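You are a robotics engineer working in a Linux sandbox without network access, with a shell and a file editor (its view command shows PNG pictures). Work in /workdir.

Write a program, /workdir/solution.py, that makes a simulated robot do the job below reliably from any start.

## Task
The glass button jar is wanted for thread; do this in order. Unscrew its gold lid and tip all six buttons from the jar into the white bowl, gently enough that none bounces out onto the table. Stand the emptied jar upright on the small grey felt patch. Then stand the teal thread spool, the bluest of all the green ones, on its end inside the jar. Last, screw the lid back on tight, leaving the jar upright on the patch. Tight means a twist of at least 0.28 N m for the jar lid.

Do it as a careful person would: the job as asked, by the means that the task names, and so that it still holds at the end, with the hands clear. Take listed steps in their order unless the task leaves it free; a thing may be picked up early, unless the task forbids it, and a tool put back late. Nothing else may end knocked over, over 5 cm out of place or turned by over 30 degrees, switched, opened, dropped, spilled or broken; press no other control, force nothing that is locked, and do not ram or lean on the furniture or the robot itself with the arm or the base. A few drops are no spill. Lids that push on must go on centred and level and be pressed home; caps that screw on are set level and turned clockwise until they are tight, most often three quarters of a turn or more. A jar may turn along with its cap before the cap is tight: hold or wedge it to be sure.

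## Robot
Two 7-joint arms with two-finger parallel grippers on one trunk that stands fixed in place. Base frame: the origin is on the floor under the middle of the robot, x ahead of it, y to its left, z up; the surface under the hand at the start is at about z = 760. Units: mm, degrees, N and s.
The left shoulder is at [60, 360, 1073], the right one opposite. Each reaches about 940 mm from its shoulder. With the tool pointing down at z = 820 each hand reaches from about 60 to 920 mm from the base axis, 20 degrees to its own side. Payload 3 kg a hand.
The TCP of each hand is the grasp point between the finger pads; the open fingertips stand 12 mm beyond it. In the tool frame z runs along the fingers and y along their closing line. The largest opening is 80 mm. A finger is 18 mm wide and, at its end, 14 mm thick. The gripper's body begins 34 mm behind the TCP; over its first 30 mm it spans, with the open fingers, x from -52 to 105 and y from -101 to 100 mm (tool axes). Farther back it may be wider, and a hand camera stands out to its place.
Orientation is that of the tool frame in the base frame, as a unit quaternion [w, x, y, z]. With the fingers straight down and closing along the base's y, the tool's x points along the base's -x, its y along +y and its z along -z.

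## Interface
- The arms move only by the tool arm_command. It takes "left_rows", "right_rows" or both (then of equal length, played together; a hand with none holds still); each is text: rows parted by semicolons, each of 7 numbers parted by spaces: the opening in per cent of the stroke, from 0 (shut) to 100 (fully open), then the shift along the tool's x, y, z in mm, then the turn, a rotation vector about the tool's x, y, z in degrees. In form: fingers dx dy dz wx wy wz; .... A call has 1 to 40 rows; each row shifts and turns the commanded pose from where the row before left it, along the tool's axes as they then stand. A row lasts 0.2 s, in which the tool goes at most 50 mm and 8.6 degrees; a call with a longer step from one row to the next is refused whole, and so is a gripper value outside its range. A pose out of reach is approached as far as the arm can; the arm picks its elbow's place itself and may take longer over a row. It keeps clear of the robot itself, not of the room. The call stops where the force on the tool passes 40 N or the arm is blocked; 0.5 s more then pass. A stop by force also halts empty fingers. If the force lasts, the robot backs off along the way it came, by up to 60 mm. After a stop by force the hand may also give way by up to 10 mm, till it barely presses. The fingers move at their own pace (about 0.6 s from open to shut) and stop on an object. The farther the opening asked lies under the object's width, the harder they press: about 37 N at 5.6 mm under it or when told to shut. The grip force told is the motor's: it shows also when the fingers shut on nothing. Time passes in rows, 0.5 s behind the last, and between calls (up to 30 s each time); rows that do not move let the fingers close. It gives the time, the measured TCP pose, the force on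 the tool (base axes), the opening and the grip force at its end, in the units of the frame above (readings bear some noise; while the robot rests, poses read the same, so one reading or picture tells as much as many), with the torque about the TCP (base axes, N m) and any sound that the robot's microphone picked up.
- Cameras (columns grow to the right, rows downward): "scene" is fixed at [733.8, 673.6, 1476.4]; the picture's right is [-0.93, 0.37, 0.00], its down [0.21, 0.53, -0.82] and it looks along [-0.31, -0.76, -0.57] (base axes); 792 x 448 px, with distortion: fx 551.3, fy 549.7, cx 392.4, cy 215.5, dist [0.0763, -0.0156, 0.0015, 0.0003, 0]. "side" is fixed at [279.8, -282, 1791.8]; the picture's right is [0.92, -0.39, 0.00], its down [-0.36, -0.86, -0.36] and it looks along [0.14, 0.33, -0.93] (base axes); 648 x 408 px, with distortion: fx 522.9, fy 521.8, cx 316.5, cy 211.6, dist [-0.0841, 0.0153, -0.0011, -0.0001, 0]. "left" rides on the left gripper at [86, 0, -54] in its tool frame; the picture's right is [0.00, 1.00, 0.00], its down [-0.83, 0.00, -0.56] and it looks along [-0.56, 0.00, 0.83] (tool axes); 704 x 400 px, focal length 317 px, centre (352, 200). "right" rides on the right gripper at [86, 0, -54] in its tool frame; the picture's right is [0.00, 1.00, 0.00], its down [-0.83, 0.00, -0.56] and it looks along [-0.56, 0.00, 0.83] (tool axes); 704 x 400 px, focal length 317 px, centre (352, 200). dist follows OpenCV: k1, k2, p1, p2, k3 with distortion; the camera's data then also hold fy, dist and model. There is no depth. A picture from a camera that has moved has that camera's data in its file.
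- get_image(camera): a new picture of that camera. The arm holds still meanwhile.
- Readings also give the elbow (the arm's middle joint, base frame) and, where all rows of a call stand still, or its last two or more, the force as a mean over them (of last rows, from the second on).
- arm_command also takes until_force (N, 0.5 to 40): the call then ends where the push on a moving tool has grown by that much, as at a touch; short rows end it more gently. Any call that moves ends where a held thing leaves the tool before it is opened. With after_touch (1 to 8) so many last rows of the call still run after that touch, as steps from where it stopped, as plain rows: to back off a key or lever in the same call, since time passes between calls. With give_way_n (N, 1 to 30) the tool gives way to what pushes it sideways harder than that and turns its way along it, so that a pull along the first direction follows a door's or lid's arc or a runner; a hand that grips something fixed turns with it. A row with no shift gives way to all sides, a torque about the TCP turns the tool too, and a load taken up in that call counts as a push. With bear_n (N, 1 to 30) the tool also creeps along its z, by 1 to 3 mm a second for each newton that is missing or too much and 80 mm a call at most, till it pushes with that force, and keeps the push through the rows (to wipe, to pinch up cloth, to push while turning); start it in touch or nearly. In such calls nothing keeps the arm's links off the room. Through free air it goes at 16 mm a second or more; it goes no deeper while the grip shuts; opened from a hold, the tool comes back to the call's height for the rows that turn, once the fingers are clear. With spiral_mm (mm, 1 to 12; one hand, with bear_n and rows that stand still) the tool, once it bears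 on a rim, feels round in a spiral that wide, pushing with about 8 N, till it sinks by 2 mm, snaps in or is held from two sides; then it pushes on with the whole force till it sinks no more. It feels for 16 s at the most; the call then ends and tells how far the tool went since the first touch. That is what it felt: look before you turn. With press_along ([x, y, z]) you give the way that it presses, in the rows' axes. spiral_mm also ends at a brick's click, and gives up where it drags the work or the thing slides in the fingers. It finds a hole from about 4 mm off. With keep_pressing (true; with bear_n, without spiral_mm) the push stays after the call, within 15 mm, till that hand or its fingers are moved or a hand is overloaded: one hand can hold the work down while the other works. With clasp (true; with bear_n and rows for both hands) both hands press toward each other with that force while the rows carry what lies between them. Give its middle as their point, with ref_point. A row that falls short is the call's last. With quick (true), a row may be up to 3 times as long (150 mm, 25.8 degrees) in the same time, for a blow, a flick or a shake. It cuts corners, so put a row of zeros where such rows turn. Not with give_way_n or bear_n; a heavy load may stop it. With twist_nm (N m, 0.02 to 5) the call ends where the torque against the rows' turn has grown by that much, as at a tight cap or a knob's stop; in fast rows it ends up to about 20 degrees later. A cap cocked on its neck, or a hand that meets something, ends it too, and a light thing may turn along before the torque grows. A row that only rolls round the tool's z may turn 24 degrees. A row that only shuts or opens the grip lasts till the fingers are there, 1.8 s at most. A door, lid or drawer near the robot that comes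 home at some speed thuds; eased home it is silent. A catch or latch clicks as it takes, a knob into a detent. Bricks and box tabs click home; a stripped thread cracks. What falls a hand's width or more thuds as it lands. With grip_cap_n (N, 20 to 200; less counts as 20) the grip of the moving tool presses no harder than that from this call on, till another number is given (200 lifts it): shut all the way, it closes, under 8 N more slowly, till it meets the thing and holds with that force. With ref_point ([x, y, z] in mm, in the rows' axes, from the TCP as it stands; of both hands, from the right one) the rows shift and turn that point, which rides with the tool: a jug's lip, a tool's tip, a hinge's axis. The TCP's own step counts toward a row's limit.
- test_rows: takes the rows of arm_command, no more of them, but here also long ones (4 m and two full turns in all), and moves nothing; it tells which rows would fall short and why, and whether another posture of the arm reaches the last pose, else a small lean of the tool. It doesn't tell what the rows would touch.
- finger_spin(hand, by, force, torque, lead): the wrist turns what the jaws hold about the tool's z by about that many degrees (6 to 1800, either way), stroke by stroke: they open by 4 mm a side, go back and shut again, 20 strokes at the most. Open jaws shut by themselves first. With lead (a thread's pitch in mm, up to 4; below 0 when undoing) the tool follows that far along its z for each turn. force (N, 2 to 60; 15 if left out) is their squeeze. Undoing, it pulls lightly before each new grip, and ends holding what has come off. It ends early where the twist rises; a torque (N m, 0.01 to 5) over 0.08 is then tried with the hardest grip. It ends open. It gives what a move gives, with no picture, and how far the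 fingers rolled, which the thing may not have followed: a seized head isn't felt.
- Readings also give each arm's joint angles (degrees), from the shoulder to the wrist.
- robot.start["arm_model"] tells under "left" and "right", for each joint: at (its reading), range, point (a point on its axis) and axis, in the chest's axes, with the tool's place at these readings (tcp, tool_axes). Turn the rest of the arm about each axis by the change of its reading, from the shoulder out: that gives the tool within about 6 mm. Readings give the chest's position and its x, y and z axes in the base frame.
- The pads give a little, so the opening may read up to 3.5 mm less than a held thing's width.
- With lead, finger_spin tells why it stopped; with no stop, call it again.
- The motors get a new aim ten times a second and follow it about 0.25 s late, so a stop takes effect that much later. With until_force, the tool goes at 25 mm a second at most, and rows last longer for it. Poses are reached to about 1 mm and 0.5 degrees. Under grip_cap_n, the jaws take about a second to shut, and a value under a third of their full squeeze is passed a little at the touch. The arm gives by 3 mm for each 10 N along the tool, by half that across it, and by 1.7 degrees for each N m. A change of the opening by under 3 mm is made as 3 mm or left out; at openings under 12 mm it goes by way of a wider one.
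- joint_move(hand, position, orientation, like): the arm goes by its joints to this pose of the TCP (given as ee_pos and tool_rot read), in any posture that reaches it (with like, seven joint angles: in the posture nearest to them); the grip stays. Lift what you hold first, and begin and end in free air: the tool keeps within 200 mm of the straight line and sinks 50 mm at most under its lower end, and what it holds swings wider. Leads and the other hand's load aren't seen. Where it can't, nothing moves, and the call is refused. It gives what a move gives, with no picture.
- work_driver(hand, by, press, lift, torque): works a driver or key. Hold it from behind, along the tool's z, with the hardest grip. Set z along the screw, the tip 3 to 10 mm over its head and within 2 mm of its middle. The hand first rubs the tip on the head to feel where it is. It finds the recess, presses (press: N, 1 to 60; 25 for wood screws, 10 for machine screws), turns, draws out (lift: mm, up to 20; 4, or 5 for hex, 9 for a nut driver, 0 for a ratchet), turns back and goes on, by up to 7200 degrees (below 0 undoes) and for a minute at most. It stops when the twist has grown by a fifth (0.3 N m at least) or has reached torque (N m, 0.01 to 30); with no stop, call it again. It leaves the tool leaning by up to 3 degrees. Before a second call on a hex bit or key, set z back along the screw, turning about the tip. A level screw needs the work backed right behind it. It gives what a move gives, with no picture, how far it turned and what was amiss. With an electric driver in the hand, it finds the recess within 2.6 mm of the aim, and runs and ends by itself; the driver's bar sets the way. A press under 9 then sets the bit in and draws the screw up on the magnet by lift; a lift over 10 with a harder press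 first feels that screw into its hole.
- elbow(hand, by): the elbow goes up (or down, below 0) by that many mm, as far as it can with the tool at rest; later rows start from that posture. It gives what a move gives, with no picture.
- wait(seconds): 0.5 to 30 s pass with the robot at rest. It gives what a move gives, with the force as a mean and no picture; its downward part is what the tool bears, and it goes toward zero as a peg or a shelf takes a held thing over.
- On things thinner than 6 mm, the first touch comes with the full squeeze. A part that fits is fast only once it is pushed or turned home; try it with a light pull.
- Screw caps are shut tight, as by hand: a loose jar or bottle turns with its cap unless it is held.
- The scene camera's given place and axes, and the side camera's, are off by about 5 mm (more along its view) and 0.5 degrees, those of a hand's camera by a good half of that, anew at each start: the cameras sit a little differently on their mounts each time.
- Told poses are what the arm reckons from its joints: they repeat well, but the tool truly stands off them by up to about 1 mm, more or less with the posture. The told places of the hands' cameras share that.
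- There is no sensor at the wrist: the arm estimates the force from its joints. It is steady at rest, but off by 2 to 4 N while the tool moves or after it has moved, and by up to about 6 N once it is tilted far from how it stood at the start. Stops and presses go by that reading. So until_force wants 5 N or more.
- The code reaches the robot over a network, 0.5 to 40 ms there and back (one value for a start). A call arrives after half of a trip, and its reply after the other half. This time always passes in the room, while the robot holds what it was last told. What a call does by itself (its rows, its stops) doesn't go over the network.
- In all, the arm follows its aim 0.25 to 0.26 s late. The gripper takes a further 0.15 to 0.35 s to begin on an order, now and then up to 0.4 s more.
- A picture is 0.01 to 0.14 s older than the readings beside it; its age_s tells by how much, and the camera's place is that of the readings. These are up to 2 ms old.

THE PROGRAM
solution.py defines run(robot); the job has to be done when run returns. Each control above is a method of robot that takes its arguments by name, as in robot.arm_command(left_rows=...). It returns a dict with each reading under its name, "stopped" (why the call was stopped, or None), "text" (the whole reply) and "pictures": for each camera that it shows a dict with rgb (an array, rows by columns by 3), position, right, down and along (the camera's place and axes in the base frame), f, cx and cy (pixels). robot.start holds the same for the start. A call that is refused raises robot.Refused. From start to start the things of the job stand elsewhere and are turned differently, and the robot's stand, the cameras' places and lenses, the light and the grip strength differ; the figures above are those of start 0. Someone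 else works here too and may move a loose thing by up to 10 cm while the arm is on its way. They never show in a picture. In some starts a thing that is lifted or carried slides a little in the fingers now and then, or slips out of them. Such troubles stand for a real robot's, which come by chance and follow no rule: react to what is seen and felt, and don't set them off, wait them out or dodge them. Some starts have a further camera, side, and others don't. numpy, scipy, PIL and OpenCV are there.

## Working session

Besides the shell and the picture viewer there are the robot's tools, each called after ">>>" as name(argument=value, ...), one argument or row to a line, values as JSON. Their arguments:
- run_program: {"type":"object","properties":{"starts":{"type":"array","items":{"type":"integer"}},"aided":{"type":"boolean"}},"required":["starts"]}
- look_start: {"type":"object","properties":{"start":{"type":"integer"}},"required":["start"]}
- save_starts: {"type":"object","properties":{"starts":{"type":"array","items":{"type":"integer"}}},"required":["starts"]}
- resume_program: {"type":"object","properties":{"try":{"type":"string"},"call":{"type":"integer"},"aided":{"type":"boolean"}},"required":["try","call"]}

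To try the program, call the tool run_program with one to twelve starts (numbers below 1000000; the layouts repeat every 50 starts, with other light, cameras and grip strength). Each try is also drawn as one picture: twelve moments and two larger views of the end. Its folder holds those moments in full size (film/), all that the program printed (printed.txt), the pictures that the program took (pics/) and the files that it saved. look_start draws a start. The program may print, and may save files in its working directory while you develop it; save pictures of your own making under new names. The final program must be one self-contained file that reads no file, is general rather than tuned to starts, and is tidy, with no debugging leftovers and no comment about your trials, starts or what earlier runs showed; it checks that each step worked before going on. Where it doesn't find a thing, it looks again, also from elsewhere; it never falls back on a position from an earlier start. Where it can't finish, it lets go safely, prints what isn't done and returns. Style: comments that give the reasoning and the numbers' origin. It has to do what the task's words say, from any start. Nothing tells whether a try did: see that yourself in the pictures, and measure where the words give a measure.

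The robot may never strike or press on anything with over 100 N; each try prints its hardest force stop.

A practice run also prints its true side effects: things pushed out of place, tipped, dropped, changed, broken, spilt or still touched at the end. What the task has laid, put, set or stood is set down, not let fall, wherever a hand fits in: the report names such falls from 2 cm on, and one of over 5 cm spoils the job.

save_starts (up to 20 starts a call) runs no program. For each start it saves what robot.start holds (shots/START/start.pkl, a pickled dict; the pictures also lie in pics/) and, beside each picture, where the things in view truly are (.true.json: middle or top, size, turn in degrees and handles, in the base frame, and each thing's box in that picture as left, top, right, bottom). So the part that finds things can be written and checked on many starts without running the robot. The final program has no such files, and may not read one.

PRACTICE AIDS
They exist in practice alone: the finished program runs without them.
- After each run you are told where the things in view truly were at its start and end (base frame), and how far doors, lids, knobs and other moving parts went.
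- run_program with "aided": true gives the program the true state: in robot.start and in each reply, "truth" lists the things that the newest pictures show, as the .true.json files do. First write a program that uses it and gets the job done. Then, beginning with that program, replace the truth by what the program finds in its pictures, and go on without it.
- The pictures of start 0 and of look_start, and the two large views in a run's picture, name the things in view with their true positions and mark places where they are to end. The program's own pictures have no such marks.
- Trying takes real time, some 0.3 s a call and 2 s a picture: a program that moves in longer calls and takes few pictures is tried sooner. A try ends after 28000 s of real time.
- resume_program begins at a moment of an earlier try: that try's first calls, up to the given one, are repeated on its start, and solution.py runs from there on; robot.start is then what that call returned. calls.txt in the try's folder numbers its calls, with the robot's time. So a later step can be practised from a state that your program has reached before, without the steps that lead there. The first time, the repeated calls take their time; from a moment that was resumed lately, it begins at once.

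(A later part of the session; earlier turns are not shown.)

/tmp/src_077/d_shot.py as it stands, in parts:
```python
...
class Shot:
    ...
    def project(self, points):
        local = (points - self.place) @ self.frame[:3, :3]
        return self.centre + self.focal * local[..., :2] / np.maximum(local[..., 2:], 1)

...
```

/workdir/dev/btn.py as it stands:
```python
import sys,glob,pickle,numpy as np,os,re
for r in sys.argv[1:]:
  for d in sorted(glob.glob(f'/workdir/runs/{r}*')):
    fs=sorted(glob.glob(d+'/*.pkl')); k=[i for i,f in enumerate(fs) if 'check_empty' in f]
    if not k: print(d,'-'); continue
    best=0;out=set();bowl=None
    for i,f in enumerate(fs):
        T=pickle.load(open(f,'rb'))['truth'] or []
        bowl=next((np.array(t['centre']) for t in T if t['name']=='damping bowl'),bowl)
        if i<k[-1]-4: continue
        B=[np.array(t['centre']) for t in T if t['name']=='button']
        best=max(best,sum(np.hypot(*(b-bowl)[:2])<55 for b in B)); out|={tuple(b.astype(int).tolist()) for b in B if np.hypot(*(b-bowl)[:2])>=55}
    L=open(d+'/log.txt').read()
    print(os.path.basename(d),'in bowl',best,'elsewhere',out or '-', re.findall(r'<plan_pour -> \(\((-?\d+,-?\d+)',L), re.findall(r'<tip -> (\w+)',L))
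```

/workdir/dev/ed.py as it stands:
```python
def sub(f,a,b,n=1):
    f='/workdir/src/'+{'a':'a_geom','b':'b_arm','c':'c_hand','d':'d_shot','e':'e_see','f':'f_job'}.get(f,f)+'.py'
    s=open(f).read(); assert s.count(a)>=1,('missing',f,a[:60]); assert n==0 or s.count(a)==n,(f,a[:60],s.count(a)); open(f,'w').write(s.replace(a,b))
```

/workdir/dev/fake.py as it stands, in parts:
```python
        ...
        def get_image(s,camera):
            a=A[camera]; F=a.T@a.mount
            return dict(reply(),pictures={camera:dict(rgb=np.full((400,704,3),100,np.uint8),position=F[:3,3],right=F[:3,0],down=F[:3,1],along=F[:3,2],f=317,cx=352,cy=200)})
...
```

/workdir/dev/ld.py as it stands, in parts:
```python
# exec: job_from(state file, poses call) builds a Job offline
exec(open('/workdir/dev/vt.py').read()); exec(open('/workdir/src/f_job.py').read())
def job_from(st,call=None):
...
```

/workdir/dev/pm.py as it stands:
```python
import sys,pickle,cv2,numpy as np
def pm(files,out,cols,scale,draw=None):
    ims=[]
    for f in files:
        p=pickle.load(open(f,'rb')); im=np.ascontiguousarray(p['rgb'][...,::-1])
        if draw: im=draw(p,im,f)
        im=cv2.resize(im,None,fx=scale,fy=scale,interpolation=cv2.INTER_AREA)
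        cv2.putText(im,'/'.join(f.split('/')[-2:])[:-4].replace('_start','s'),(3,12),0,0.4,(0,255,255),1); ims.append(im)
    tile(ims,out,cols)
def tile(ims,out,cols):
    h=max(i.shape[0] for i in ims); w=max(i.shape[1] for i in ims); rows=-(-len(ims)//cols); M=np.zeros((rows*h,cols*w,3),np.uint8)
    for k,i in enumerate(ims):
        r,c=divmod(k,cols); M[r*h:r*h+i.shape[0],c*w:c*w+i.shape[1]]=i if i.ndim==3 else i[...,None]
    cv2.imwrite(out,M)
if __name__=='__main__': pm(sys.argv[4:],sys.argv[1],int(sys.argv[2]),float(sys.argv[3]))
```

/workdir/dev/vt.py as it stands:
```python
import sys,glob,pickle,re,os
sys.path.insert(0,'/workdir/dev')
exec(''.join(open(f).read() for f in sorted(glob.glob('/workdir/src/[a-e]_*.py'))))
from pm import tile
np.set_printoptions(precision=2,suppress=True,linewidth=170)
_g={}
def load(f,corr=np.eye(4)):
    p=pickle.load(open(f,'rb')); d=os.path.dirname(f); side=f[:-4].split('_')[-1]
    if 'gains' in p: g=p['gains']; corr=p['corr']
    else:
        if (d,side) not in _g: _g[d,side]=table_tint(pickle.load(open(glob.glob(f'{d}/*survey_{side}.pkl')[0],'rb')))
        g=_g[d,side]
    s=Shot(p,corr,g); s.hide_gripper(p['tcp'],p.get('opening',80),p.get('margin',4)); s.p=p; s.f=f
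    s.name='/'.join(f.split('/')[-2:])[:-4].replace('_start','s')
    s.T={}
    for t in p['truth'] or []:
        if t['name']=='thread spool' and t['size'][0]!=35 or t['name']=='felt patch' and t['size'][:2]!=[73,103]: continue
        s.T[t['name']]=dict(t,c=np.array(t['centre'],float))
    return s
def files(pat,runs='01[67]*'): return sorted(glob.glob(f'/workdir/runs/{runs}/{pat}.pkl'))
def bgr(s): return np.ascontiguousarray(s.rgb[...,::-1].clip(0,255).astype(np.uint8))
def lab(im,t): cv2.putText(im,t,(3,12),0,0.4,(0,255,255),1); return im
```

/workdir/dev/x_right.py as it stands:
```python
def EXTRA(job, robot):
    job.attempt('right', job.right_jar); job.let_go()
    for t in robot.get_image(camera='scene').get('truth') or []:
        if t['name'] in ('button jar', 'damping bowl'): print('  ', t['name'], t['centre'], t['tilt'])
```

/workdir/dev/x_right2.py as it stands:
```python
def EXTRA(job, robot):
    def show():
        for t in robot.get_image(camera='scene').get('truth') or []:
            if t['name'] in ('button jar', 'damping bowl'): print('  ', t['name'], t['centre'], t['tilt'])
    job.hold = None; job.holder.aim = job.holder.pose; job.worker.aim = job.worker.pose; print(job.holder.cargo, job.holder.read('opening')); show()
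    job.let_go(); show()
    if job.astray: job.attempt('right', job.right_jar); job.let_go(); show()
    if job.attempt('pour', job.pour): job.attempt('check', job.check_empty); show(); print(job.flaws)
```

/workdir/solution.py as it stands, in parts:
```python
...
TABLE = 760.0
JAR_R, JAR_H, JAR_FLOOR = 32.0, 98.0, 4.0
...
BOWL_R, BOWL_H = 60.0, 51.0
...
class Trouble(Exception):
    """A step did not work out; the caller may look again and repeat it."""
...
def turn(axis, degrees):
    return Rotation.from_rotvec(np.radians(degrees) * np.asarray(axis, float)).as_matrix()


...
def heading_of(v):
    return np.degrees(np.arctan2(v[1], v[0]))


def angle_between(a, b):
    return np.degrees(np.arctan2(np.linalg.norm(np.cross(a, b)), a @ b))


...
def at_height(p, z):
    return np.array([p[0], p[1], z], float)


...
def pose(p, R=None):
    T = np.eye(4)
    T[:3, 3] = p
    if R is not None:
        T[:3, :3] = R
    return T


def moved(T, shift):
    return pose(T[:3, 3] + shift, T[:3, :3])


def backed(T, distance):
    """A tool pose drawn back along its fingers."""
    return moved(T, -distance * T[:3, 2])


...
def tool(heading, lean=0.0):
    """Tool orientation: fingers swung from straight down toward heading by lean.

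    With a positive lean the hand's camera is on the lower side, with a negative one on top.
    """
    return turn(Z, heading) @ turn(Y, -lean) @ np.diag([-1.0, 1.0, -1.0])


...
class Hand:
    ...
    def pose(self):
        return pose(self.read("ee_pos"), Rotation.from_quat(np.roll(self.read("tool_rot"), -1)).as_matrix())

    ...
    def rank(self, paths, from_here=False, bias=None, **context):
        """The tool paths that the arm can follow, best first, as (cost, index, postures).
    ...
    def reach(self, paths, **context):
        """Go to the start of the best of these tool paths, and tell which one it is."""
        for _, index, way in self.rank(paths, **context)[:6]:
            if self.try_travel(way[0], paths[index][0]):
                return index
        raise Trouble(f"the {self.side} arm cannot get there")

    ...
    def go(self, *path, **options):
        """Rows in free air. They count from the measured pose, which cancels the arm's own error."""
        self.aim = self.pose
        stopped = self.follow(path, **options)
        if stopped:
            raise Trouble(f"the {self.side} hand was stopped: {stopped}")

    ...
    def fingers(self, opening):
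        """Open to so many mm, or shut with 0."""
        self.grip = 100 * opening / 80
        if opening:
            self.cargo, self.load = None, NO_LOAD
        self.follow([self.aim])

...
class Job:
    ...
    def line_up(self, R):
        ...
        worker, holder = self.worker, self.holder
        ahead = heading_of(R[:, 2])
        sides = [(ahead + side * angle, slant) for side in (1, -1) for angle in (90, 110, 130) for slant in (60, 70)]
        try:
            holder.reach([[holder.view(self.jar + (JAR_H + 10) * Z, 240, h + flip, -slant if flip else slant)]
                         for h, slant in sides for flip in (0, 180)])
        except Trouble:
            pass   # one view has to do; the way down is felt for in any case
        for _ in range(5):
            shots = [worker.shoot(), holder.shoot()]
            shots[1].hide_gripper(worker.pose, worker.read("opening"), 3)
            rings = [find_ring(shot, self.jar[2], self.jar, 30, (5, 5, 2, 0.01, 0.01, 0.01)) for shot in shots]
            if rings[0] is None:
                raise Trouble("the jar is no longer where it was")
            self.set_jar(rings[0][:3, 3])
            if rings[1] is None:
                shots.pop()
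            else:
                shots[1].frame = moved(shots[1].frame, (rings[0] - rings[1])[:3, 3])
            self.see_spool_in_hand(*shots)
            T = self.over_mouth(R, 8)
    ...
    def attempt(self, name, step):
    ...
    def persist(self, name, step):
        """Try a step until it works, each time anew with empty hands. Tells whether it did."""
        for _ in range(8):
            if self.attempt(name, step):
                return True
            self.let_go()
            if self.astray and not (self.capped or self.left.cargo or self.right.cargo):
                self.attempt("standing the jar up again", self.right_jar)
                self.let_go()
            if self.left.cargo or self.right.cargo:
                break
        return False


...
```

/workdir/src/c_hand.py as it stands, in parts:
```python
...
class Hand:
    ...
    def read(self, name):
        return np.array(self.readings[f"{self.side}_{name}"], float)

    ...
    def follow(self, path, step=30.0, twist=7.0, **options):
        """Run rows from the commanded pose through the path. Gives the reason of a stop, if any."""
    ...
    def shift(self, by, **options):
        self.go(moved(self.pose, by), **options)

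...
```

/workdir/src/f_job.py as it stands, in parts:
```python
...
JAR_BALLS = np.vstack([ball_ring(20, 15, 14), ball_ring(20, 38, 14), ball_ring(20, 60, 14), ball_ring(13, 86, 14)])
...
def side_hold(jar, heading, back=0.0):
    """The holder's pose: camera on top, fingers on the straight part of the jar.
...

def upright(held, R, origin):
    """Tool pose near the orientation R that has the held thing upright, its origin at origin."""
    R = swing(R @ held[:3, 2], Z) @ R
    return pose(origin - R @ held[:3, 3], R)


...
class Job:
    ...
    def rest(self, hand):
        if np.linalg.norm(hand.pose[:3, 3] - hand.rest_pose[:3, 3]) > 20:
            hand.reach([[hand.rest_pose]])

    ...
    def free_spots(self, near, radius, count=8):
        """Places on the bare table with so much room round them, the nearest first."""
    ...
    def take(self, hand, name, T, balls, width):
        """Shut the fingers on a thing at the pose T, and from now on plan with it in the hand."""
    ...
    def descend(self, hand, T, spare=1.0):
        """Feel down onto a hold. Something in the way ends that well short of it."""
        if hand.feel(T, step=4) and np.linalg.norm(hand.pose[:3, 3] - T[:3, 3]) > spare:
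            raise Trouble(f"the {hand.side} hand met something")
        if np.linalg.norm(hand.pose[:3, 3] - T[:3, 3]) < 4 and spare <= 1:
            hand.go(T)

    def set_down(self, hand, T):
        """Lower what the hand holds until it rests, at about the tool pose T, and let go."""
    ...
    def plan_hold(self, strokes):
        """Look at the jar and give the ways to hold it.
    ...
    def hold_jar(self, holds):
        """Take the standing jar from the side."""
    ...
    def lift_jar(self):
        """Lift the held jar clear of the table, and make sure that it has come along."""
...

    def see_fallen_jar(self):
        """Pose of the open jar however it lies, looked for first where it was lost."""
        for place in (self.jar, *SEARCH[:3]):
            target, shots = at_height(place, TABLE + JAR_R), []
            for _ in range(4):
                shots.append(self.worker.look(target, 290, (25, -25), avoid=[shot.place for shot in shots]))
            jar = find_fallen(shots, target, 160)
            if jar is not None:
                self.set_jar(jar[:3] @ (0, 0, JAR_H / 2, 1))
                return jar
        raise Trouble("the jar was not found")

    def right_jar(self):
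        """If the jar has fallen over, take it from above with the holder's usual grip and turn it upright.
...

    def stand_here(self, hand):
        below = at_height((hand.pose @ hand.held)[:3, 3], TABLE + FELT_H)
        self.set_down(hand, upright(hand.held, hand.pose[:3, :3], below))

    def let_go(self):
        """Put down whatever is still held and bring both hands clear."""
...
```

>>> resume_program(
  try="082_start311",
  call=216,
  aided=true,
)

```text
start 311: the program ran to its end; ended at 538 s after 114 calls; force stops 0; side effects: none; picture: runs/093_start311/film.png
truly, at the start (base frame, mm): button jar middle [206.0, -6.0, 809.0], turned 170.0 degrees; damping bowl middle [327.0, -196.0, 786.0], turned 15.0 degrees; button middle [192.0, -4.0, 766.0], turned 170.0 degrees; button middle [211.0, -19.0, 766.0], turned -150.0 degrees; button middle [215.0, 5.0, 766.0], turned -110.0 degrees; button middle [197.0, -17.0, 769.0], turned -70.0 degrees; button middle [220.0, -8.0, 769.0], turned -30.0 degrees; button middle [201.0, 7.0, 769.0], turned 10.0 degrees; felt patch middle [396.0, 453.0, 761.0], turned 163.0 degrees; thread spool middle [708.0, 139.0, 778.0], turned 31.0 degrees; snap press lever middle [712.0, -210.0, 1070.0], turned to -0.0 degrees (shut 0.0, open 32.0); handwheel middle [655.0, 581.0, 975.0], turned to -0.0 degrees (shut 0.0, open 360.0); bobbin winder shaft middle [645.0, 640.0, 1039.0], turned to 0.0 degrees (shut 0.0, open 360.0); stitch length dial middle [594.0, 651.0, 978.0], turned to -20.0 degrees (shut -60.0, open 60.0); bobbin winder lever middle [637.0, 692.0, 1043.0], slid to 0.0 (shut 0.0, open 20.0); press ram middle [772.0, -210.0, 922.0], slid to -0.0 (shut 0.0, open 39.0)
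truly, at the end (base frame, mm): button jar middle [399.0, 450.0, 812.0], turned -39.0 degrees; damping bowl middle [328.0, -194.0, 786.0], turned 18.0 degrees; button middle [318.0, -177.0, 769.0], turned -66.0 degrees; button middle [334.0, -205.0, 772.0], turned 92.0 degrees; button middle [331.0, -198.0, 769.0], turned -138.0 degrees; button middle [342.0, -202.0, 776.0], turned 64.0 degrees; button middle [312.0, -183.0, 772.0], turned -149.0 degrees; button middle [335.0, -176.0, 771.0], turned 145.0 degrees; felt patch middle [396.0, 453.0, 761.0], turned 163.0 degrees; thread spool middle [708.0, 139.0, 778.0], turned 31.0 degrees; tailors chalk middle [502.0, -269.0, 763.0], turned -70.0 degrees; jar lid middle [389.0, 155.0, 767.0], turned -120.0 degrees; snap press lever middle [712.0, -210.0, 1070.0], turned to -0.0 degrees (shut 0.0, open 32.0); tape dispenser middle [620.0, -280.0, 787.0], turned -8.0 degrees; snap fastener middle [641.0, -143.0, 766.0], turned -90.0 degrees; sticky tape roll middle [642.0, -283.0, 805.0], turned -8.0 degrees
truly, parts that move: snap press lever turns from 0 (shut) to 32 (open) degrees: -0 at the start, -0 to -0 on the way, -0 at the end; handwheel turns from 0 (shut) to 360 (open) degrees: -0 at the start, -0 to -0 on the way, -0 at the end; bobbin winder shaft turns from 0 (shut) to 360 (open) degrees: 0 at the start, 0 to 0 on the way, 0 at the end; stitch length dial turns from -60 (shut) to 60 (open) degrees: -20 at the start, -20 to -20 on the way, -20 at the end; bobbin winder lever slides from 0 (shut) to 20 (open) mm: 0 at the start, 0 to 0 on the way, 0 at the end; press ram slides from 0 (shut) to 39 (open) mm: -0 at the start, -0 to -0 on the way, -0 at the end; stitch pattern dial turns from -60 (shut) to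 60 (open) degrees: -60 at the start, -60 to -60 on the way, -60 at the end; lint roller drum turns from 0 (shut) to 360 (open) degrees: 0 at the start, 0 to 0 on the way, 0 at the end
jar 12.2
   button jar [279.0, -158.0, 809.0] 103
   damping bowl [311.0, -181.0, 797.0] 39
   button jar [279.0, -157.0, 809.0] 103
   damping bowl [311.0, -181.0, 797.0] 39
   button jar [234.0, -64.0, 809.0] 0
   damping bowl [328.0, -194.0, 786.0] 0
   button jar [399.0, 450.0, 812.0] 0
   damping bowl [328.0, -194.0, 786.0] 0
[]
```

```bash
cd /workdir; sed -n '118,126p' runs/082_start308/calls.txt; ls runs/087_start308/*pour.st; ./mk d $(ls runs/087_start308/state_*_pour.st | head -1) pour dev/x_right2.py
```

```text
118 179.2 s joint_move
119 180.4 s arm_command
120 180.5 s get_image
121 182.0 s test_rows
122 185.5 s arm_command
123 187.0 s wait
124 188.1 s test_rows
125 189.4 s arm_command
126 192.2 s joint_move
runs/087_start308/state_116_pour.st
2571 solution.py
```

>>> resume_program(
  try="082_start308",
  call=123,
  aided=true,
)

```text
start 308: the program ran to its end; ended at 311 s after 72 calls; force stops 0; side effects: none; picture: runs/094_start308/film.png
truly, at the start (base frame, mm): button jar middle [466.0, 87.0, 809.0], turned 123.0 degrees; damping bowl middle [372.0, -220.0, 786.0], turned 168.0 degrees; button middle [480.0, 88.0, 766.0], turned -157.0 degrees; button middle [452.0, 86.0, 769.0], turned -117.0 degrees; button middle [474.0, 75.0, 769.0], turned -77.0 degrees; button middle [472.0, 99.0, 769.0], turned -37.0 degrees; felt patch middle [416.0, 345.0, 761.0], turned -1.0 degrees; thread spool middle [808.0, 139.0, 778.0], turned 31.0 degrees; snap press lever middle [812.0, -210.0, 1070.0], turned to -0.0 degrees (shut 0.0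, open 32.0); handwheel middle [755.0, 581.0, 975.0], turned to -0.0 degrees (shut 0.0, open 360.0); moss green thread spool middle [618.0, 278.0, 775.0], turned 34.0 degrees; lint roller middle [669.0, 396.0, 785.0], turned 1.0 degrees; jar lid middle [466.0, 87.0, 854.0], turned 123.0 degrees; forest green thread spool middle [646.0, 295.0, 775.0], turned 33.0 degrees; bobbin winder shaft middle [745.0, 640.0, 1039.0], turned to 0.0 degrees (shut 0.0, open 360.0); press ram middle [872.0, -210.0, 922.0], slid to -0.0 (shut 0.0, open 39.0)
truly, at the end (base frame, mm): button jar middle [417.0, 348.0, 812.0], turned -162.0 degrees; damping bowl middle [372.0, -220.0, 786.0], turned 168.0 degrees; button middle [387.0, -213.0, 772.0], turned -161.0 degrees; button middle [384.0, -235.0, 772.0], turned -76.0 degrees; button middle [353.0, -220.0, 769.0], turned 173.0 degrees; button middle [370.0, -230.0, 771.0], turned -56.0 degrees; button middle [397.0, -238.0, 778.0], turned 9.0 degrees; felt patch middle [416.0, 345.0, 761.0], turned -1.0 degrees; thread spool middle [808.0, 139.0, 778.0], turned 31.0 degrees; tailors chalk middle [602.0, -269.0, 763.0], turned -70.0 degrees
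truly, parts that move: snap press lever turns from 0 (shut) to 32 (open) degrees: -0 at the start, -0 to -0 on the way, -0 at the end; handwheel turns from 0 (shut) to 360 (open) degrees: -0 at the start, -0 to -0 on the way, -0 at the end; bobbin winder shaft turns from 0 (shut) to 360 (open) degrees: 0 at the start, 0 to 0 on the way, 0 at the end; press ram slides from 0 (shut) to 39 (open) mm: -0 at the start, -0 to -0 on the way, -0 at the end; lint roller drum turns from 0 (shut) to 360 (open) degrees: 0 at the start, 0 to 0 on the way, 0 at the end
jar 60.0
   button jar [314.0, -112.0, 848.0] 5
   damping bowl [372.0, -220.0, 786.0] 0
   button jar [384.0, -39.0, 809.0] 0
   damping bowl [372.0, -220.0, 786.0] 0
   button jar [417.0, 348.0, 812.0] 0
   damping bowl [372.0, -220.0, 786.0] 0
[]
```

```bash
cd /workdir && python3 dev/btn.py 094_start308; cat > dev/x_neck.py <<'P'
def EXTRA(job, robot):
    def show():
        for t in robot.get_image(camera='scene').get('truth') or []:
            if t['name'] in ('button jar',): print('  ', t['name'], t['centre'], t['tilt'])
    job.rest(job.worker)
    for lift in (40, 22, 32):
        h = job.holder
        if h.cargo != 'jar':
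            holds = job.plan_hold(()); job.rest(job.worker); job.hold_jar(holds); h = job.holder
        job.lift_jar(); h.shift((lift - 22) * Z + 30 * Y)
        h.grip = 90.0; h.follow([h.aim]); h.grip = 0.0; h.follow([h.aim]); h.readings.update(robot.wait(seconds=1))
        print(lift, 'opening', h.read('opening')); show(); job.let_go(); show(); print(job.astray)
P
./mk d runs/087_start308/state_116_pour.st pour dev/x_neck.py
```

```text
094_start308 in bowl 5 elsewhere - ['-60,-25'] ['True']
2575 solution.py
```

>>> resume_program(
  try="087_start308",
  call=116,
  aided=true,
)

```text
start 308: the program ran to its end; ended at 309 s after 95 calls; force stops 0; side effects: none; picture: runs/095_start308/film.png
truly, at the start (base frame, mm): button jar middle [466.0, 87.0, 809.0], turned 123.0 degrees; damping bowl middle [372.0, -220.0, 786.0], turned 168.0 degrees; button middle [480.0, 88.0, 766.0], turned -157.0 degrees; button middle [452.0, 86.0, 769.0], turned -117.0 degrees; button middle [474.0, 75.0, 769.0], turned -77.0 degrees; button middle [472.0, 99.0, 769.0], turned -37.0 degrees; felt patch middle [416.0, 345.0, 761.0], turned -1.0 degrees; thread spool middle [808.0, 139.0, 778.0], turned 31.0 degrees; snap press lever middle [812.0, -210.0, 1070.0], turned to -0.0 degrees (shut 0.0, open 32.0); handwheel middle [755.0, 581.0, 975.0], turned to -0.0 degrees (shut 0.0, open 360.0); moss green thread spool middle [618.0, 278.0, 775.0], turned 34.0 degrees; lint roller middle [669.0, 396.0, 785.0], turned 1.0 degrees; jar lid middle [466.0, 87.0, 854.0], turned 123.0 degrees; forest green thread spool middle [646.0, 295.0, 775.0], turned 33.0 degrees; bobbin winder shaft middle [745.0, 640.0, 1039.0], turned to 0.0 degrees (shut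 0.0, open 360.0); press ram middle [872.0, -210.0, 922.0], slid to -0.0 (shut 0.0, open 39.0)
truly, at the end (base frame, mm): button jar middle [512.0, 98.0, 809.0], turned 137.0 degrees; damping bowl middle [372.0, -220.0, 786.0], turned 168.0 degrees; button middle [505.0, 103.0, 766.0], turned 140.0 degrees; button middle [512.0, 82.0, 766.0], turned -175.0 degrees; button middle [528.0, 103.0, 766.0], turned -145.0 degrees; button middle [503.0, 85.0, 769.0], turned -98.0 degrees; button middle [525.0, 87.0, 769.0], turned -45.0 degrees; button middle [525.0, 108.0, 769.0], turned -28.0 degrees; felt patch middle [416.0, 345.0, 761.0], turned -1.0 degrees; thread spool middle [808.0, 139.0, 778.0], turned 31.0 degrees
truly, parts that move: snap press lever turns from 0 (shut) to 32 (open) degrees: -0 at the start, -0 to -0 on the way, -0 at the end; handwheel turns from 0 (shut) to 360 (open) degrees: -0 at the start, -0 to -0 on the way, -0 at the end; bobbin winder shaft turns from 0 (shut) to 360 (open) degrees: 0 at the start, 0 to 0 on the way, 0 at the end; press ram slides from 0 (shut) to 39 (open) mm: -0 at the start, -0 to -0 on the way, -0 at the end; lint roller drum turns from 0 (shut) to 360 (open) degrees: 0 at the start, 0 to 0 on the way, 0 at the end; stitch length dial turns from -60 (shut) to 60 (open) degrees: -20 at the start, -20 to -20 on the way, -20 at the end; stitch pattern dial turns from -60 (shut) to 60 (open) degrees: -60 at the start, -60 to -60 on the way, -60 at the end
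40 opening 47.5
   button jar [470.0, 113.0, 813.0] 16
   button jar [514.0, 22.0, 809.0] 0
False
22 opening 60.5
   button jar [514.0, 54.0, 809.0] 0
   button jar [510.0, 65.0, 809.0] 0
False
32 opening 53.0
   button jar [509.0, 96.0, 809.0] 0
   button jar [512.0, 98.0, 809.0] 0
False
```

```bash
cd /workdir; cat > /tmp/v2.py <<'P'
exec(open('dev/vt.py').read())
run=sys.argv[1]; ims=[]
for pat,name,half in (('*see_bowl*','damping bowl',75),('*check_empty*','button jar',75)):
    f=sorted(glob.glob(f'runs/{run}/{pat}.pkl'))[-1]; s=load(f); u,v=s.project(s.T[name]['c']).astype(int)
    print(f,[t['centre'] for t in s.p['truth'] if t['name']=='button'])
    ims.append(cv2.resize(np.pad(bgr(s),((half,half),(half,half),(0,0)))[v:v+2*half,u:u+2*half],(450,450),interpolation=cv2.INTER_CUBIC))
cv2.imwrite('/tmp/v.png',np.hstack(ims))
P
python3 /tmp/v2.py 094_start308
```

```text
runs/094_start308/187_see_bowl_left.pkl [[387.0, -213.0, 772.0], [384.0, -235.0, 772.0], [353.0, -220.0, 769.0], [370.0, -230.0, 771.0], [397.0, -238.0, 778.0]]
runs/094_start308/185_check_empty_left.pkl [[353.0, -220.0, 769.0], [370.0, -230.0, 771.0], [397.0, -238.0, 778.0]]
```

View /tmp/v.png

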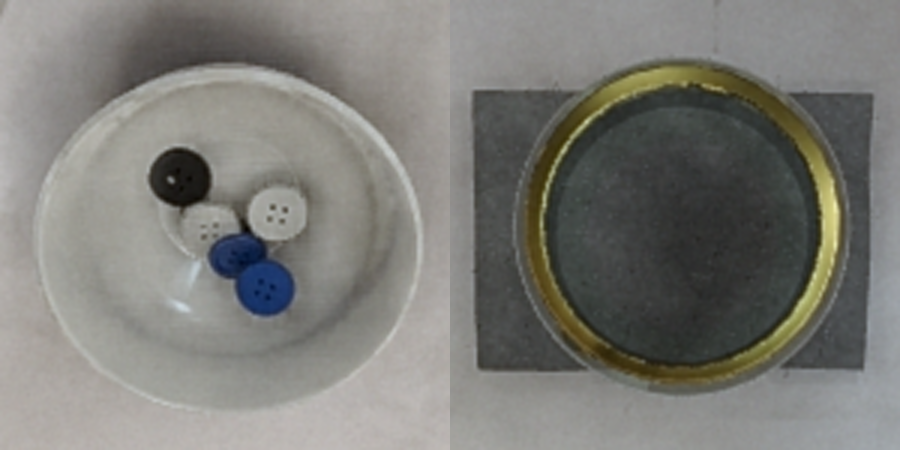

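```bash
cd /workdir && python3 - <<'P'
s=open('src/f_job.py').read()
i=s.index('    def see_fallen_jar'); k=s.index('    def stand_here')
print(s[i:k][:900])
P
./mk; awk 'length>120{print FILENAME": "FNR": "length}' solution.py; grep -n -i "truth\|pickle\|open(\|start [0-9]\|trial\| run [0-9]" solution.py
```

```text
    def see_fallen_jar(self):
        """Pose of the open jar however it lies, looked for first where it was lost."""
        for place in (self.jar, *SEARCH[:3]):
            target, shots = at_height(place, TABLE + JAR_R), []
            for _ in range(4):
                shots.append(self.worker.look(target, 290, (25, -25), avoid=[shot.place for shot in shots]))
            jar = find_fallen(shots, target, 160)
            if jar is not None:
                self.set_jar(jar[:3] @ (0, 0, JAR_H / 2, 1))
                return jar
        raise Trouble("the jar was not found")

    def right_jar(self):
        """If the jar has fallen over, take it from above with the holder's usual grip and turn it upright.

        Mouth down in the bowl it cannot be taken so. It is then lifted out by its foot and laid down first.
        """
        jar = self.see_fallen_jar()
        self.rest(self.
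2424 solution.py
27:RANDOM = np.random.default_rng(0)   # for the searches that go by trial
```

```bash
cd /workdir && python3 - <<'P'
exec(open('dev/ed.py').read())
sub('a','   # for the searches that go by trial','   # proposes detours, and rings to match')
s=open('src/f_job.py').read()
i=s.index('    def right_jar(self):'); k=s.index('    def stand_here(self, hand):')
s=s[:i]+'''    def right_jar(self):
        """If the jar has fallen over, take it from above and turn it upright.

        Mouth down in the bowl, the holder's usual grip would put its camera into the table. The jar
        is then laid on the table first.
        """
        jar = self.see_fallen_jar()
        self.rest(self.worker)
        tilt = angle_between(jar[:3, 2], Z)
        if tilt < 10:
            self.astray = False
            return
        steep, skip = tilt > 108, ("jar", "bowl")
        paths = lifting_out(jar, self.free_spots(self.jar, 85, 3)) if steep else righting(jar)
        holder = min(self.right, self.left, key=lambda hand: (hand.rank(paths, skip=skip) + [(np.inf,)])[0][0])
        self.holder, self.worker, self.hold = holder, holder.other, None
        holder.fingers(80)
        holder.reach([[moved(path[0], 60 * Z), *path] for path in paths], skip=skip)
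        path = next(filter(holder.can_follow, (paths[i] for _, i, _ in holder.rank(paths, True, skip=skip))), None)
        if path is None:
            raise Trouble("no room to turn the jar over")
        holder.go(path[0], backed(path[1], 45), step=15)
        self.descend(holder, path[1], 5)
        self.take(holder, "jar", jar, JAR_BALLS, 2 * JAR_R)
        holder.go(path[2], step=3)   # slowly, as buttons may still run out into the bowl
        holder.go(*path[3:], step=10, twist=4)
        if steep:
            self.set_down(holder, moved(path[-1], -13 * Z))
            holder.go(moved(holder.pose, 5 * Z), moved(backed(holder.pose, 50), 60 * Z), step=5)
            self.rest(holder)
            self.right_jar()

'''+s[k:]
open('src/f_job.py','w').write(s)
sub('f','''def upright(held, R, origin):''','''def picking_up(jar, hold, ends):
    """Tool paths that take a fallen jar by this hold, lift it over the bowl's rim and swing it round.

    Each goes on through one of the ends: lists of (middle, tilt), where None is the middle as lifted.
    """
    middle, heading, tilt = jar[:3] @ (0, 0, JAR_H / 2, 1), heading_of(jar[:3, 2]), angle_between(jar[:3, 2], Z)
    high = at_height(middle, LIFTED)

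    def grip(p, tilt, spin=0):
        return pose(high if p is None else p, turn(Z, heading + spin) @ turn(Y, tilt)) @ moved(hold, -JAR_H / 2 * Z)

    lift = [backed(grip(middle, tilt), 70), grip(middle, tilt), grip(high, tilt)]
    return [lift + [grip(*stage, spin) for stage in [(high, tilt), *end]] for spin in range(-160, 161, 40) for end in ends]


def upright(held, R, origin):''')
P
python3 - <<'P'
exec(open('/workdir/dev/ed.py').read())
import os; os.chdir('/workdir')
s=open('src/f_job.py').read()
i=s.index('def picking_up('); k=s.index('def upright(held')
s=s[:i]+'''def picking_up(jar, spots=None):
    """Tool paths that take a fallen jar from above, lift it clear of the bowl and turn it upright.

    Given spots, they take it by its foot instead, and bring it level to 13 mm above one of them.
    """
    middle, heading, tilt = jar[:3] @ (0, 0, JAR_H / 2, 1), heading_of(jar[:3, 2]), angle_between(jar[:3, 2], Z)
    high = at_height(middle, TABLE + BOWL_H + 75)
    if spots is None:
        hold, ends = side_hold(np.zeros(3), 0), [[(high, 0)]]
    else:   # the mouth comes up before it leaves the bowl, in case a button is still inside
        hold = backed(pose(22 * Z, tool(180, -140)), 4)
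        ends = [[(high, 80), (at_height(p, high[2]), 80), (p + (JAR_R + 13) * Z, 90)] for p in spots]

    def grip(p, tilt, spin=0):
        return pose(p, turn(Z, heading + spin) @ turn(Y, tilt)) @ moved(hold, -JAR_H / 2 * Z)

    lift = [backed(grip(middle, tilt), 70), grip(middle, tilt), grip(high, tilt)]
    return [lift + [grip(*stage, spin) for stage in ((high, tilt), *end)]
            for spin in range(-160, 161, 40) for end in ends]


'''+s[k:]
open('src/f_job.py','w').write(s)
sub('f','paths = lifting_out(jar, self.free_spots(self.jar, 85, 3)) if steep else righting(jar)','paths = picking_up(jar, self.free_spots(self.jar, 85, 3) if steep else None)')
P
./mk; awk 'length>120{print FILENAME": "FNR": "length}' solution.py; cp solution.py dev/solution_096.py; ./mk d runs/090_start209/state_140_right_jar.st pour dev/x_right.py
```

```text
2436 solution.py
2579 solution.py
```

>>> resume_program(
  try="090_start209",
  call=140,
  aided=true,
)

```text
start 209: the program ran to its end; ended at 343 s after 66 calls; force stops 1, the hardest at 40 N; side effects: button jar tipped; picture: runs/096_start209/film.png
truly, at the start (base frame, mm): button jar middle [297.0, 55.0, 809.0], turned -135.0 degrees; damping bowl middle [406.0, -236.0, 786.0], turned 43.0 degrees; button middle [287.0, 45.0, 766.0], turned -135.0 degrees; button middle [310.0, 51.0, 766.0], turned -95.0 degrees; button middle [301.0, 42.0, 769.0], turned -15.0 degrees; button middle [307.0, 65.0, 769.0], turned 25.0 degrees; button middle [284.0, 58.0, 769.0], turned 65.0 degrees; felt patch middle [377.0, 398.0, 761.0], turned -38.0 degrees; thread spool middle [758.0, 89.0, 778.0], turned 31.0 degrees; snap press lever middle [762.0, -260.0, 1070.0], turned to -0.0 degrees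 (shut 0.0, open 32.0); handwheel middle [705.0, 531.0, 975.0], turned to -0.0 degrees (shut 0.0, open 360.0); lint roller middle [619.0, 346.0, 785.0], turned 1.0 degrees; press ram middle [822.0, -260.0, 922.0], slid to -0.0 (shut 0.0, open 39.0); stitch length dial middle [644.0, 601.0, 978.0], turned to -20.0 degrees (shut -60.0, open 60.0); moss green thread spool middle [568.0, 228.0, 775.0], turned 34.0 degrees; bobbin winder shaft middle [695.0, 590.0, 1039.0], turned to 0.0 degrees (shut 0.0, open 360.0)
truly, at the end (base frame, mm): button jar middle [368.0, -105.0, 791.0], turned -114.0 degrees; damping bowl middle [406.0, -237.0, 786.0], turned 43.0 degrees; button middle [398.0, -251.0, 772.0], turned 83.0 degrees; button middle [432.0, -263.0, 779.0], turned 151.0 degrees; button middle [409.0, -254.0, 773.0], turned -163.0 degrees; button middle [390.0, -231.0, 769.0], turned -139.0 degrees; button middle [389.0, -247.0, 774.0], turned 21.0 degrees; button middle [419.0, -251.0, 769.0], turned -34.0 degrees; felt patch middle [377.0, 398.0, 761.0], turned -38.0 degrees; thread spool middle [758.0, 89.0, 778.0], turned 31.0 degrees; stitch length dial middle [644.0, 601.0, 978.0], turned to -20.0 degrees (shut -60.0, open 60.0); bobbin winder shaft middle [695.0, 590.0, 1039.0], turned to 0.0 degrees (shut 0.0, open 360.0); bobbin winder lever middle [687.0, 642.0, 1043.0], slid to 0.0 (shut 0.0, open 20.0); stitch pattern dial middle [644.0, 601.0, 895.0], turned to -60.0 degrees (shut -60.0, open 60.0); handwheel middle [705.0, 531.0, 975.0], turned to -0.0 degrees (shut 0.0, open 360.0)
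truly, parts that move: snap press lever turns from 0 (shut) to 32 (open) degrees: -0 at the start, -0 to -0 on the way, -0 at the end; handwheel turns from 0 (shut) to 360 (open) degrees: -0 at the start, -0 to -0 on the way, -0 at the end; press ram slides from 0 (shut) to 39 (open) mm: -0 at the start, -0 to -0 on the way, -0 at the end; stitch length dial turns from -60 (shut) to 60 (open) degrees: -20 at the start, -20 to -20 on the way, -20 at the end; bobbin winder shaft turns from 0 (shut) to 360 (open) degrees: 0 at the start, 0 to 0 on the way, 0 at the end; bobbin winder lever slides from 0 (shut) to 20 (open) mm: 0 at the start, 0 to 0 on the way, 0 at the end; stitch pattern dial turns from -60 (shut) to 60 (open) degrees: -60 at the start, -60 to -60 on the way, -60 at the end
While right: the left hand was stopped: stopped in row 10 (left hand): the force on the tool passed its limit at 40 N (the readings are from after the stop); the commanded pose is now the measured one
   button jar [368.0, -105.0, 791.0] 91
   damping bowl [406.0, -237.0, 786.0] 0
```

```bash
cd /workdir && n=$(grep -n "passed its limit" runs/096_start209/log.txt | head -1 | cut -d: -f1); sed -n "$((n-26)),$((n+4))p" runs/096_start209/log.txt | cut -c1-190; tail -22 runs/096_start209/poses.txt | cut -d'R' -f1 | cut -c1-130; grep -n "feel\|take\|descend" runs/092_start209/log.txt | cut -c1-160
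```

```text
 177  296.2       right.rank [24] -> [21]  
 179  299.6       right.try_travel [0.4 0.5 0.1 1.8 0.3 1.7 0.4] T[463.2 -75.1 953.9] z[-78   0 -63] -> True  
 180  299.6       shot 180_see_fallen_jar_right.pkl
 180  299.6       right.rank [24] -> [21]  
 181  301.3       right.try_travel [ 1.   0.5  0.2  1.7 -0.4  1.8 -0.3] T[328.4  57.9 953.9] z[  0 -78 -63] -> True  
 182  301.3       shot 182_see_fallen_jar_right.pkl
 182  301.3       right.rank [24] -> [21]  
 184  304.4       right.try_travel [ 1.  -0.5 -0.2  2.7 -0.1  0.9 -0.7] T[ 328.4 -114.   998.7] z[   0   -2 -100] -> True  
 185  304.4       shot 185_see_fallen_jar_right.pkl
 185  304.4       right.rank [24] -> [21]  
 187  308.1       right.try_travel [ 1.  -0.5 -0.1  2.7 -0.   0.9  0.9] T[291.3 -75.1 998.7] z[  -2    0 -100] -> True  
 188  308.1       shot 188_see_fallen_jar_right.pkl
 188  308.1       find_fallen [329.3 -76.  792. ] 160 -> T[323.9 -81.8 792.3] z[ 92 -40  -3]  
 188  308.1     <see_fallen_jar -> T[323.9 -81.8 792.3] z[ 92 -40  -3]  
 188  308.1     rest right
 188  308.1       right.rank ((T[ 300. -500. 1150.] z[-40  14 -91])) -> ((0.59,0,[[-0.3 -0.6 -0.2  2.4 -0.1  1.8 -0. ]]))  
 190  312.1       right.try_travel [-0.3 -0.6 -0.2  2.4 -0.1  1.8 -0. ] T[ 300. -500. 1150.] z[-40  14 -91] -> True  
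 190  312.1     right.rank [9] -> [6]  
 190  312.1     left.rank [9] -> ((2.07,5,arr),(2.15,6,arr),(2.41,4,arr))  
 191  312.9     left.fingers 80 -> None opening 79.9 
 191  312.9     left.rank [9] -> ((2.09,5,arr),(2.18,6,arr),(2.50,4,arr))  
 194  318.8     left.try_travel [ 0.7  0.3  0.3  2.  -0.   1.  -2.6] T[ 383.1 -107.8  926. ] z[-15   7 -99] -> True  
 194  318.8     left.rank [9] True -> ((1.15,5,arr),(1.24,6,arr),(1.60,4,arr))  
 196  320.5     descend left T[ 372.6 -103.1  797. ] z[-15   7 -99] 5
 197  323.4       left.feel T[ 372.6 -103.1  797. ] z[-15   7 -99] -> False T[ 372.8 -103.5  796.3] z[-15   7 -99] 
 197  323.4     take left jar T[323.9 -81.8 792.3] z[ 92 -40  -3] arr 64.00
 199  328.6     STOP arm_command stopped in row 10 (left hand): the force on the tool passed its limit at 40 N (the readings are from after the stop); the commanded pose is now the me F [1.7
 199  328.6     !! right_jar the left hand was stopped: stopped in row 10 (left hand): the force on the tool passed its limit at 40 N (the readings are from after the stop); the commanded po
 199  328.6   !! right_jar the left hand was stopped: stopped in row 10 (left hand): the force on the tool passed its limit at 40 N (the readings are from after the stop); the commanded pose
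 199  328.6 let_go 
 199  328.6   free_worker 
178 joint L [299.8,500.1,1150.1] o79.9 F[0.9,-1.4,-1.2] M[0.25,-0.08,-0.23] q[-15,-35,-10,137,-7,102,-2] 
179 joint L [299.8,500.4,1149.8] o79.9 F[0.7,-1.0,-1.9] M[0.18,0.07,-0.24] q[-15,-35,-10,137,-7,102,-2] 
181 joint L [299.9,500.1,1149.8] o79.9 F[0.7,-0.7,-1.5] M[0.1,0.09,-0.19] q[-15,-35,-10,137,-7,102,-2] 
183 joint L [300.1,499.7,1150.1] o79.9 F[0.5,-0.8,-2.1] M[0.03,0.06,-0.22] q[-15,-34,-10,137,-7,102,-2] 
184 joint L [300.1,499.8,1150.1] o79.9 F[0.3,0.7,-3.1] M[-0.18,0.15,-0.01] q[-15,-34,-10,137,-7,102,-2] 
186 joint L [300.0,500.1,1150.1] o79.9 F[0.5,0.2,-3.5] M[-0.11,0.17,-0.15] q[-15,-35,-10,137,-7,102,-2] 
187 joint L [300.0,500.1,1150.1] o79.9 F[0.8,0.0,-4.0] M[-0.14,0.15,-0.09] q[-15,-35,-10,137,-7,102,-2] 
189 joint L [300.1,499.9,1150.1] o79.9 F[-0.1,0.2,-4.1] M[-0.11,0.07,-0.08] q[-15,-34,-10,137,-7,102,-2] 
190 joint L [300.1,499.9,1150.1] o79.9 F[-0.4,0.3,-3.3] M[-0.02,-0.03,0.0] q[-15,-35,-10,137,-7,102,-2] 
191 arm_c L [300.0,500.1,1150.1] o79.9 F[-0.4,0.2,-3.3] M[-0.03,-0.04,0.0] q[-15,-35,-10,137,-7,102,-2] 
192 joint L [448.4,364.6,1101.5] o79.9 F[-0.6,0.3,-0.5] M[-0.04,-0.08,-0.16] q[4,-17,-2,130,-5,87,-51] 
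193 joint L [493.1,134.4,1021.5] o79.9 F[-1.0,0.6,-1.1] M[0.13,-0.17,-0.13] q[20,1,9,123,-2,70,-100] 
194 joint L [382.6,-107.8,925.6] o79.9 F[0.5,-0.1,0.9] M[0.17,-0.04,-0.07] q[40,18,15,116,0,54,-149] 
196 arm_c L [379.4,-106.6,841.8] o79.9 F[-0.2,-2.7,0.7] M[0.29,-0.17,0.01] q[40,27,15,117,-3,44,-148] 
197 arm_c L [372.8,-103.5,796.3] o79.9 F[-0.8,-0.7,-0.4] M[0.08,-0.17,0.06] q[42,32,13,118,-4,39,-147] 
198 arm_c L [372.7,-103.5,796.4] o61.4 F[-0.7,-0.7,-0.5] M[0.07,-0.16,0.07] q[42,32,13,118,-4,39,-147] 
199 arm_c L [375.5,-108.1,836.6] o0.0 F[1.7,-3.3,2.5] M[0.43,0.1,-0.29] q[41,27,14,119,-3,42,-148] 
200 arm_c L [375.1,-108.0,836.5] o79.9 F[1.3,-1.4,-1.3] M[0.3,0.08,-0.3] q[40,27,15,119,-2,42,-148] 
202 arm_c L [446.3,-128.9,891.4] o79.9 F[-0.2,-1.9,-1.1] M[0.27,0.01,0.0] q[37,30,15,104,-4,55,-151] 
203 joint L [544.5,142.2,1009.7] o79.9 F[-1.9,-1.6,-1.0] M[0.18,-0.26,-0.18] q[14,9,11,115,-3,70,-104] 
204 joint L [470.2,383.0,1099.2] o79.9 F[0.4,-0.4,-1.3] M[0.13,0.12,-0.07] q[-10,-13,8,126,-2,86,-57] 
205 joint L [299.7,500.3,1150.4] o79.9 F[1.1,-0.6,0.4] M[0.15,0.07,-0.09] q[-34,-34,5,137,-2,102,-10] 
26: 165  259.1   descend left T[ 378.9 -213.5  837.6] z[  8 -15 -99] 5
27: 166  262.0     left.feel T[ 378.9 -213.5  837.6] z[  8 -15 -99] -> False T[ 378.9 -213.6  837.3] z[  8 -15 -99] 
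28: 166  262.0   take left jar T[ 371.6 -199.1  847.8] z[ 34 -68 -64] arr 64.00
31: 172  284.8     left.feel T[347.4 -83.1 779.6] z[ 70 -30 -64] -> True T[346.8 -83.6 794.6] z[ 71 -31 -64] 
61: 196  323.6     descend left T[ 371.3 -102.9  796.6] z[-14   6 -99] 5
62: 197  326.5       left.feel T[ 371.3 -102.9  796.6] z[-14   6 -99] -> False T[ 371.2 -103.2  795.9] z[-15   6 -99] 
63: 197  326.5     take left jar T[322.6 -81.8 791.6] z[ 92 -40  -2] arr 64.00
79: 206  350.9         left.feel T[329.2 -49.8 797.6] z[ 95  28 -15] -> True T[328.7 -49.6 814.3] z[ 95  28 -15] 
```

```bash
cd /workdir && python3 - <<'P'
exec(open('dev/ed.py').read())
sub('f','''        jar = self.see_fallen_jar()
        self.rest(self.worker)
        tilt = angle_between(jar[:3, 2], Z)
        if tilt < 10:
            self.astray = False
            return
        steep, skip''','''        self.astray = False   # if it isn't found this way, the step's own search has the next turn
        jar = self.see_fallen_jar()
        tilt = angle_between(jar[:3, 2], Z)
        if tilt < 10:
            return
        self.astray = True
        self.rest(self.worker)
        steep, skip''')
sub('f','''            self.rest(holder)
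            self.right_jar()
''','')
sub('f','''is then laid on the table first.
''','''is then only laid on the table, for the next call to stand it up.
''')
sub('f','''            if self.astray and not (self.capped or self.left.cargo or self.right.cargo):
                self.attempt("standing the jar up again", self.right_jar)
                self.let_go()
''','''            for _ in range(5):
                if self.astray and not (self.capped or self.left.cargo or self.right.cargo):
                    self.attempt("standing the jar up again", self.right_jar)
                    self.let_go()
''')
P
cat > dev/x_right.py <<'P'
def EXTRA(job, robot):
    N = [0]
    def step():
        N[0] += 1
        if N[0] == 1: raise Trouble('test')
    job.persist('x', step); print(job.astray)
    for t in robot.get_image(camera='scene').get('truth') or []:
        if t['name'] in ('button jar', 'damping bowl'): print('  ', t['name'], t['centre'], t['tilt'])
P
./mk; cp solution.py dev/solution_097.py; ./mk d runs/090_start209/state_140_right_jar.st pour dev/x_right.py
```

```text
2436 solution.py
2583 solution.py
```

>>> resume_program(
  try="090_start209",
  call=140,
  aided=true,
)

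```text
start 209: the program ran to its end; ended at 388 s after 92 calls; force stops 0; side effects: none; picture: runs/097_start209/film.png
truly, at the start (base frame, mm): button jar middle [297.0, 55.0, 809.0], turned -135.0 degrees; damping bowl middle [406.0, -236.0, 786.0], turned 43.0 degrees; button middle [287.0, 45.0, 766.0], turned -135.0 degrees; button middle [310.0, 51.0, 766.0], turned -95.0 degrees; button middle [301.0, 42.0, 769.0], turned -15.0 degrees; button middle [307.0, 65.0, 769.0], turned 25.0 degrees; button middle [284.0, 58.0, 769.0], turned 65.0 degrees; felt patch middle [377.0, 398.0, 761.0], turned -38.0 degrees; thread spool middle [758.0, 89.0, 778.0], turned 31.0 degrees; snap press lever middle [762.0, -260.0, 1070.0], turned to -0.0 degrees (shut 0.0, open 32.0); handwheel middle [705.0, 531.0, 975.0], turned to -0.0 degrees (shut 0.0, open 360.0); lint roller middle [619.0, 346.0, 785.0], turned 1.0 degrees; press ram middle [822.0, -260.0, 922.0], slid to -0.0 (shut 0.0, open 39.0); stitch length dial middle [644.0, 601.0, 978.0], turned to -20.0 degrees (shut -60.0, open 60.0); moss green thread spool middle [568.0, 228.0, 775.0], turned 34.0 degrees; bobbin winder shaft middle [695.0, 590.0, 1039.0], turned to 0.0 degrees (shut 0.0, open 360.0)
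truly, at the end (base frame, mm): button jar middle [323.0, -52.0, 809.0], turned -27.0 degrees; damping bowl middle [406.0, -237.0, 786.0], turned 43.0 degrees; button middle [398.0, -254.0, 772.0], turned 87.0 degrees; button middle [432.0, -263.0, 779.0], turned 150.0 degrees; button middle [409.0, -255.0, 772.0], turned -162.0 degrees; button middle [391.0, -231.0, 769.0], turned -139.0 degrees; button middle [391.0, -249.0, 774.0], turned 19.0 degrees; button middle [419.0, -250.0, 769.0], turned -37.0 degrees; felt patch middle [377.0, 398.0, 761.0], turned -38.0 degrees; thread spool middle [758.0, 89.0, 778.0], turned 31.0 degrees; stitch length dial middle [644.0, 601.0, 978.0], turned to -20.0 degrees (shut -60.0, open 60.0); bobbin winder shaft middle [695.0, 590.0, 1039.0], turned to 0.0 degrees (shut 0.0, open 360.0); bobbin winder lever middle [687.0, 642.0, 1043.0], slid to 0.0 (shut 0.0, open 20.0); stitch pattern dial middle [644.0, 601.0, 895.0], turned to -60.0 degrees (shut -60.0, open 60.0); handwheel middle [705.0, 531.0, 975.0], turned to -0.0 degrees (shut 0.0, open 360.0)
truly, parts that move: snap press lever turns from 0 (shut) to 32 (open) degrees: -0 at the start, -0 to -0 on the way, -0 at the end; handwheel turns from 0 (shut) to 360 (open) degrees: -0 at the start, -0 to -0 on the way, -0 at the end; press ram slides from 0 (shut) to 39 (open) mm: -0 at the start, -0 to -0 on the way, -0 at the end; stitch length dial turns from -60 (shut) to 60 (open) degrees: -20 at the start, -20 to -20 on the way, -20 at the end; bobbin winder shaft turns from 0 (shut) to 360 (open) degrees: 0 at the start, 0 to 0 on the way, 0 at the end; bobbin winder lever slides from 0 (shut) to 20 (open) mm: 0 at the start, 0 to 0 on the way, 0 at the end; stitch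 pattern dial turns from -60 (shut) to 60 (open) degrees: -60 at the start, -60 to -60 on the way, -60 at the end
While x: test
False
   button jar [323.0, -52.0, 809.0] 0
   damping bowl [406.0, -237.0, 786.0] 0
```

```bash
cd /workdir && ./mk && cmp solution.py dev/solution_097.py; cat dev/crop_at.py
```

```text
2436 solution.py
"""crop_at.py out  run:x,y,z,half,from,to,n ... : crops round a world point from the nearest hand pictures."""
import sys, json, glob, os, numpy as np
from PIL import Image, ImageDraw
def crops(run, p, half, which):
    out=[]
    for f in sorted(glob.glob(f'runs/{run}/pics/*_left.json')+glob.glob(f'runs/{run}/pics/*_right.json')):
        c=json.load(open(f)); d=np.array(p)-c['position']; z=d@c['along']
        if z<50: continue
        u=c['cx']+c['f']*(d@c['right'])/z; v=c['cy']+c['f']*(d@c['down'])/z; r=c['f']*half/z
        if not(r*0.5<u<704-r*0.5 and r*0.5<v<400-r*0.5): continue
        im=Image.open(f[:-5]+'.png').crop((int(u-r),int(v-r),int(u+r),int(v+r))).resize((300,300),Image.BICUBIC)
        ImageDraw.Draw(im).text((3,3),run[-2:]+' '+os.path.basename(f)[:-5],fill=(255,0,0))
        out.append((int(os.path.basename(f)[:3]),np.degrees(np.arccos(-d[2]/np.linalg.norm(d))),z,im))
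    return which(out)
def sheet(ims,cols,name):
    S=Image.new('RGB',(300*cols,300*((len(ims)+cols-1)//cols)))
    for i,im in enumerate(ims): S.paste(im,((i%cols)*300,(i//cols)*300))
    S.save(name)
```

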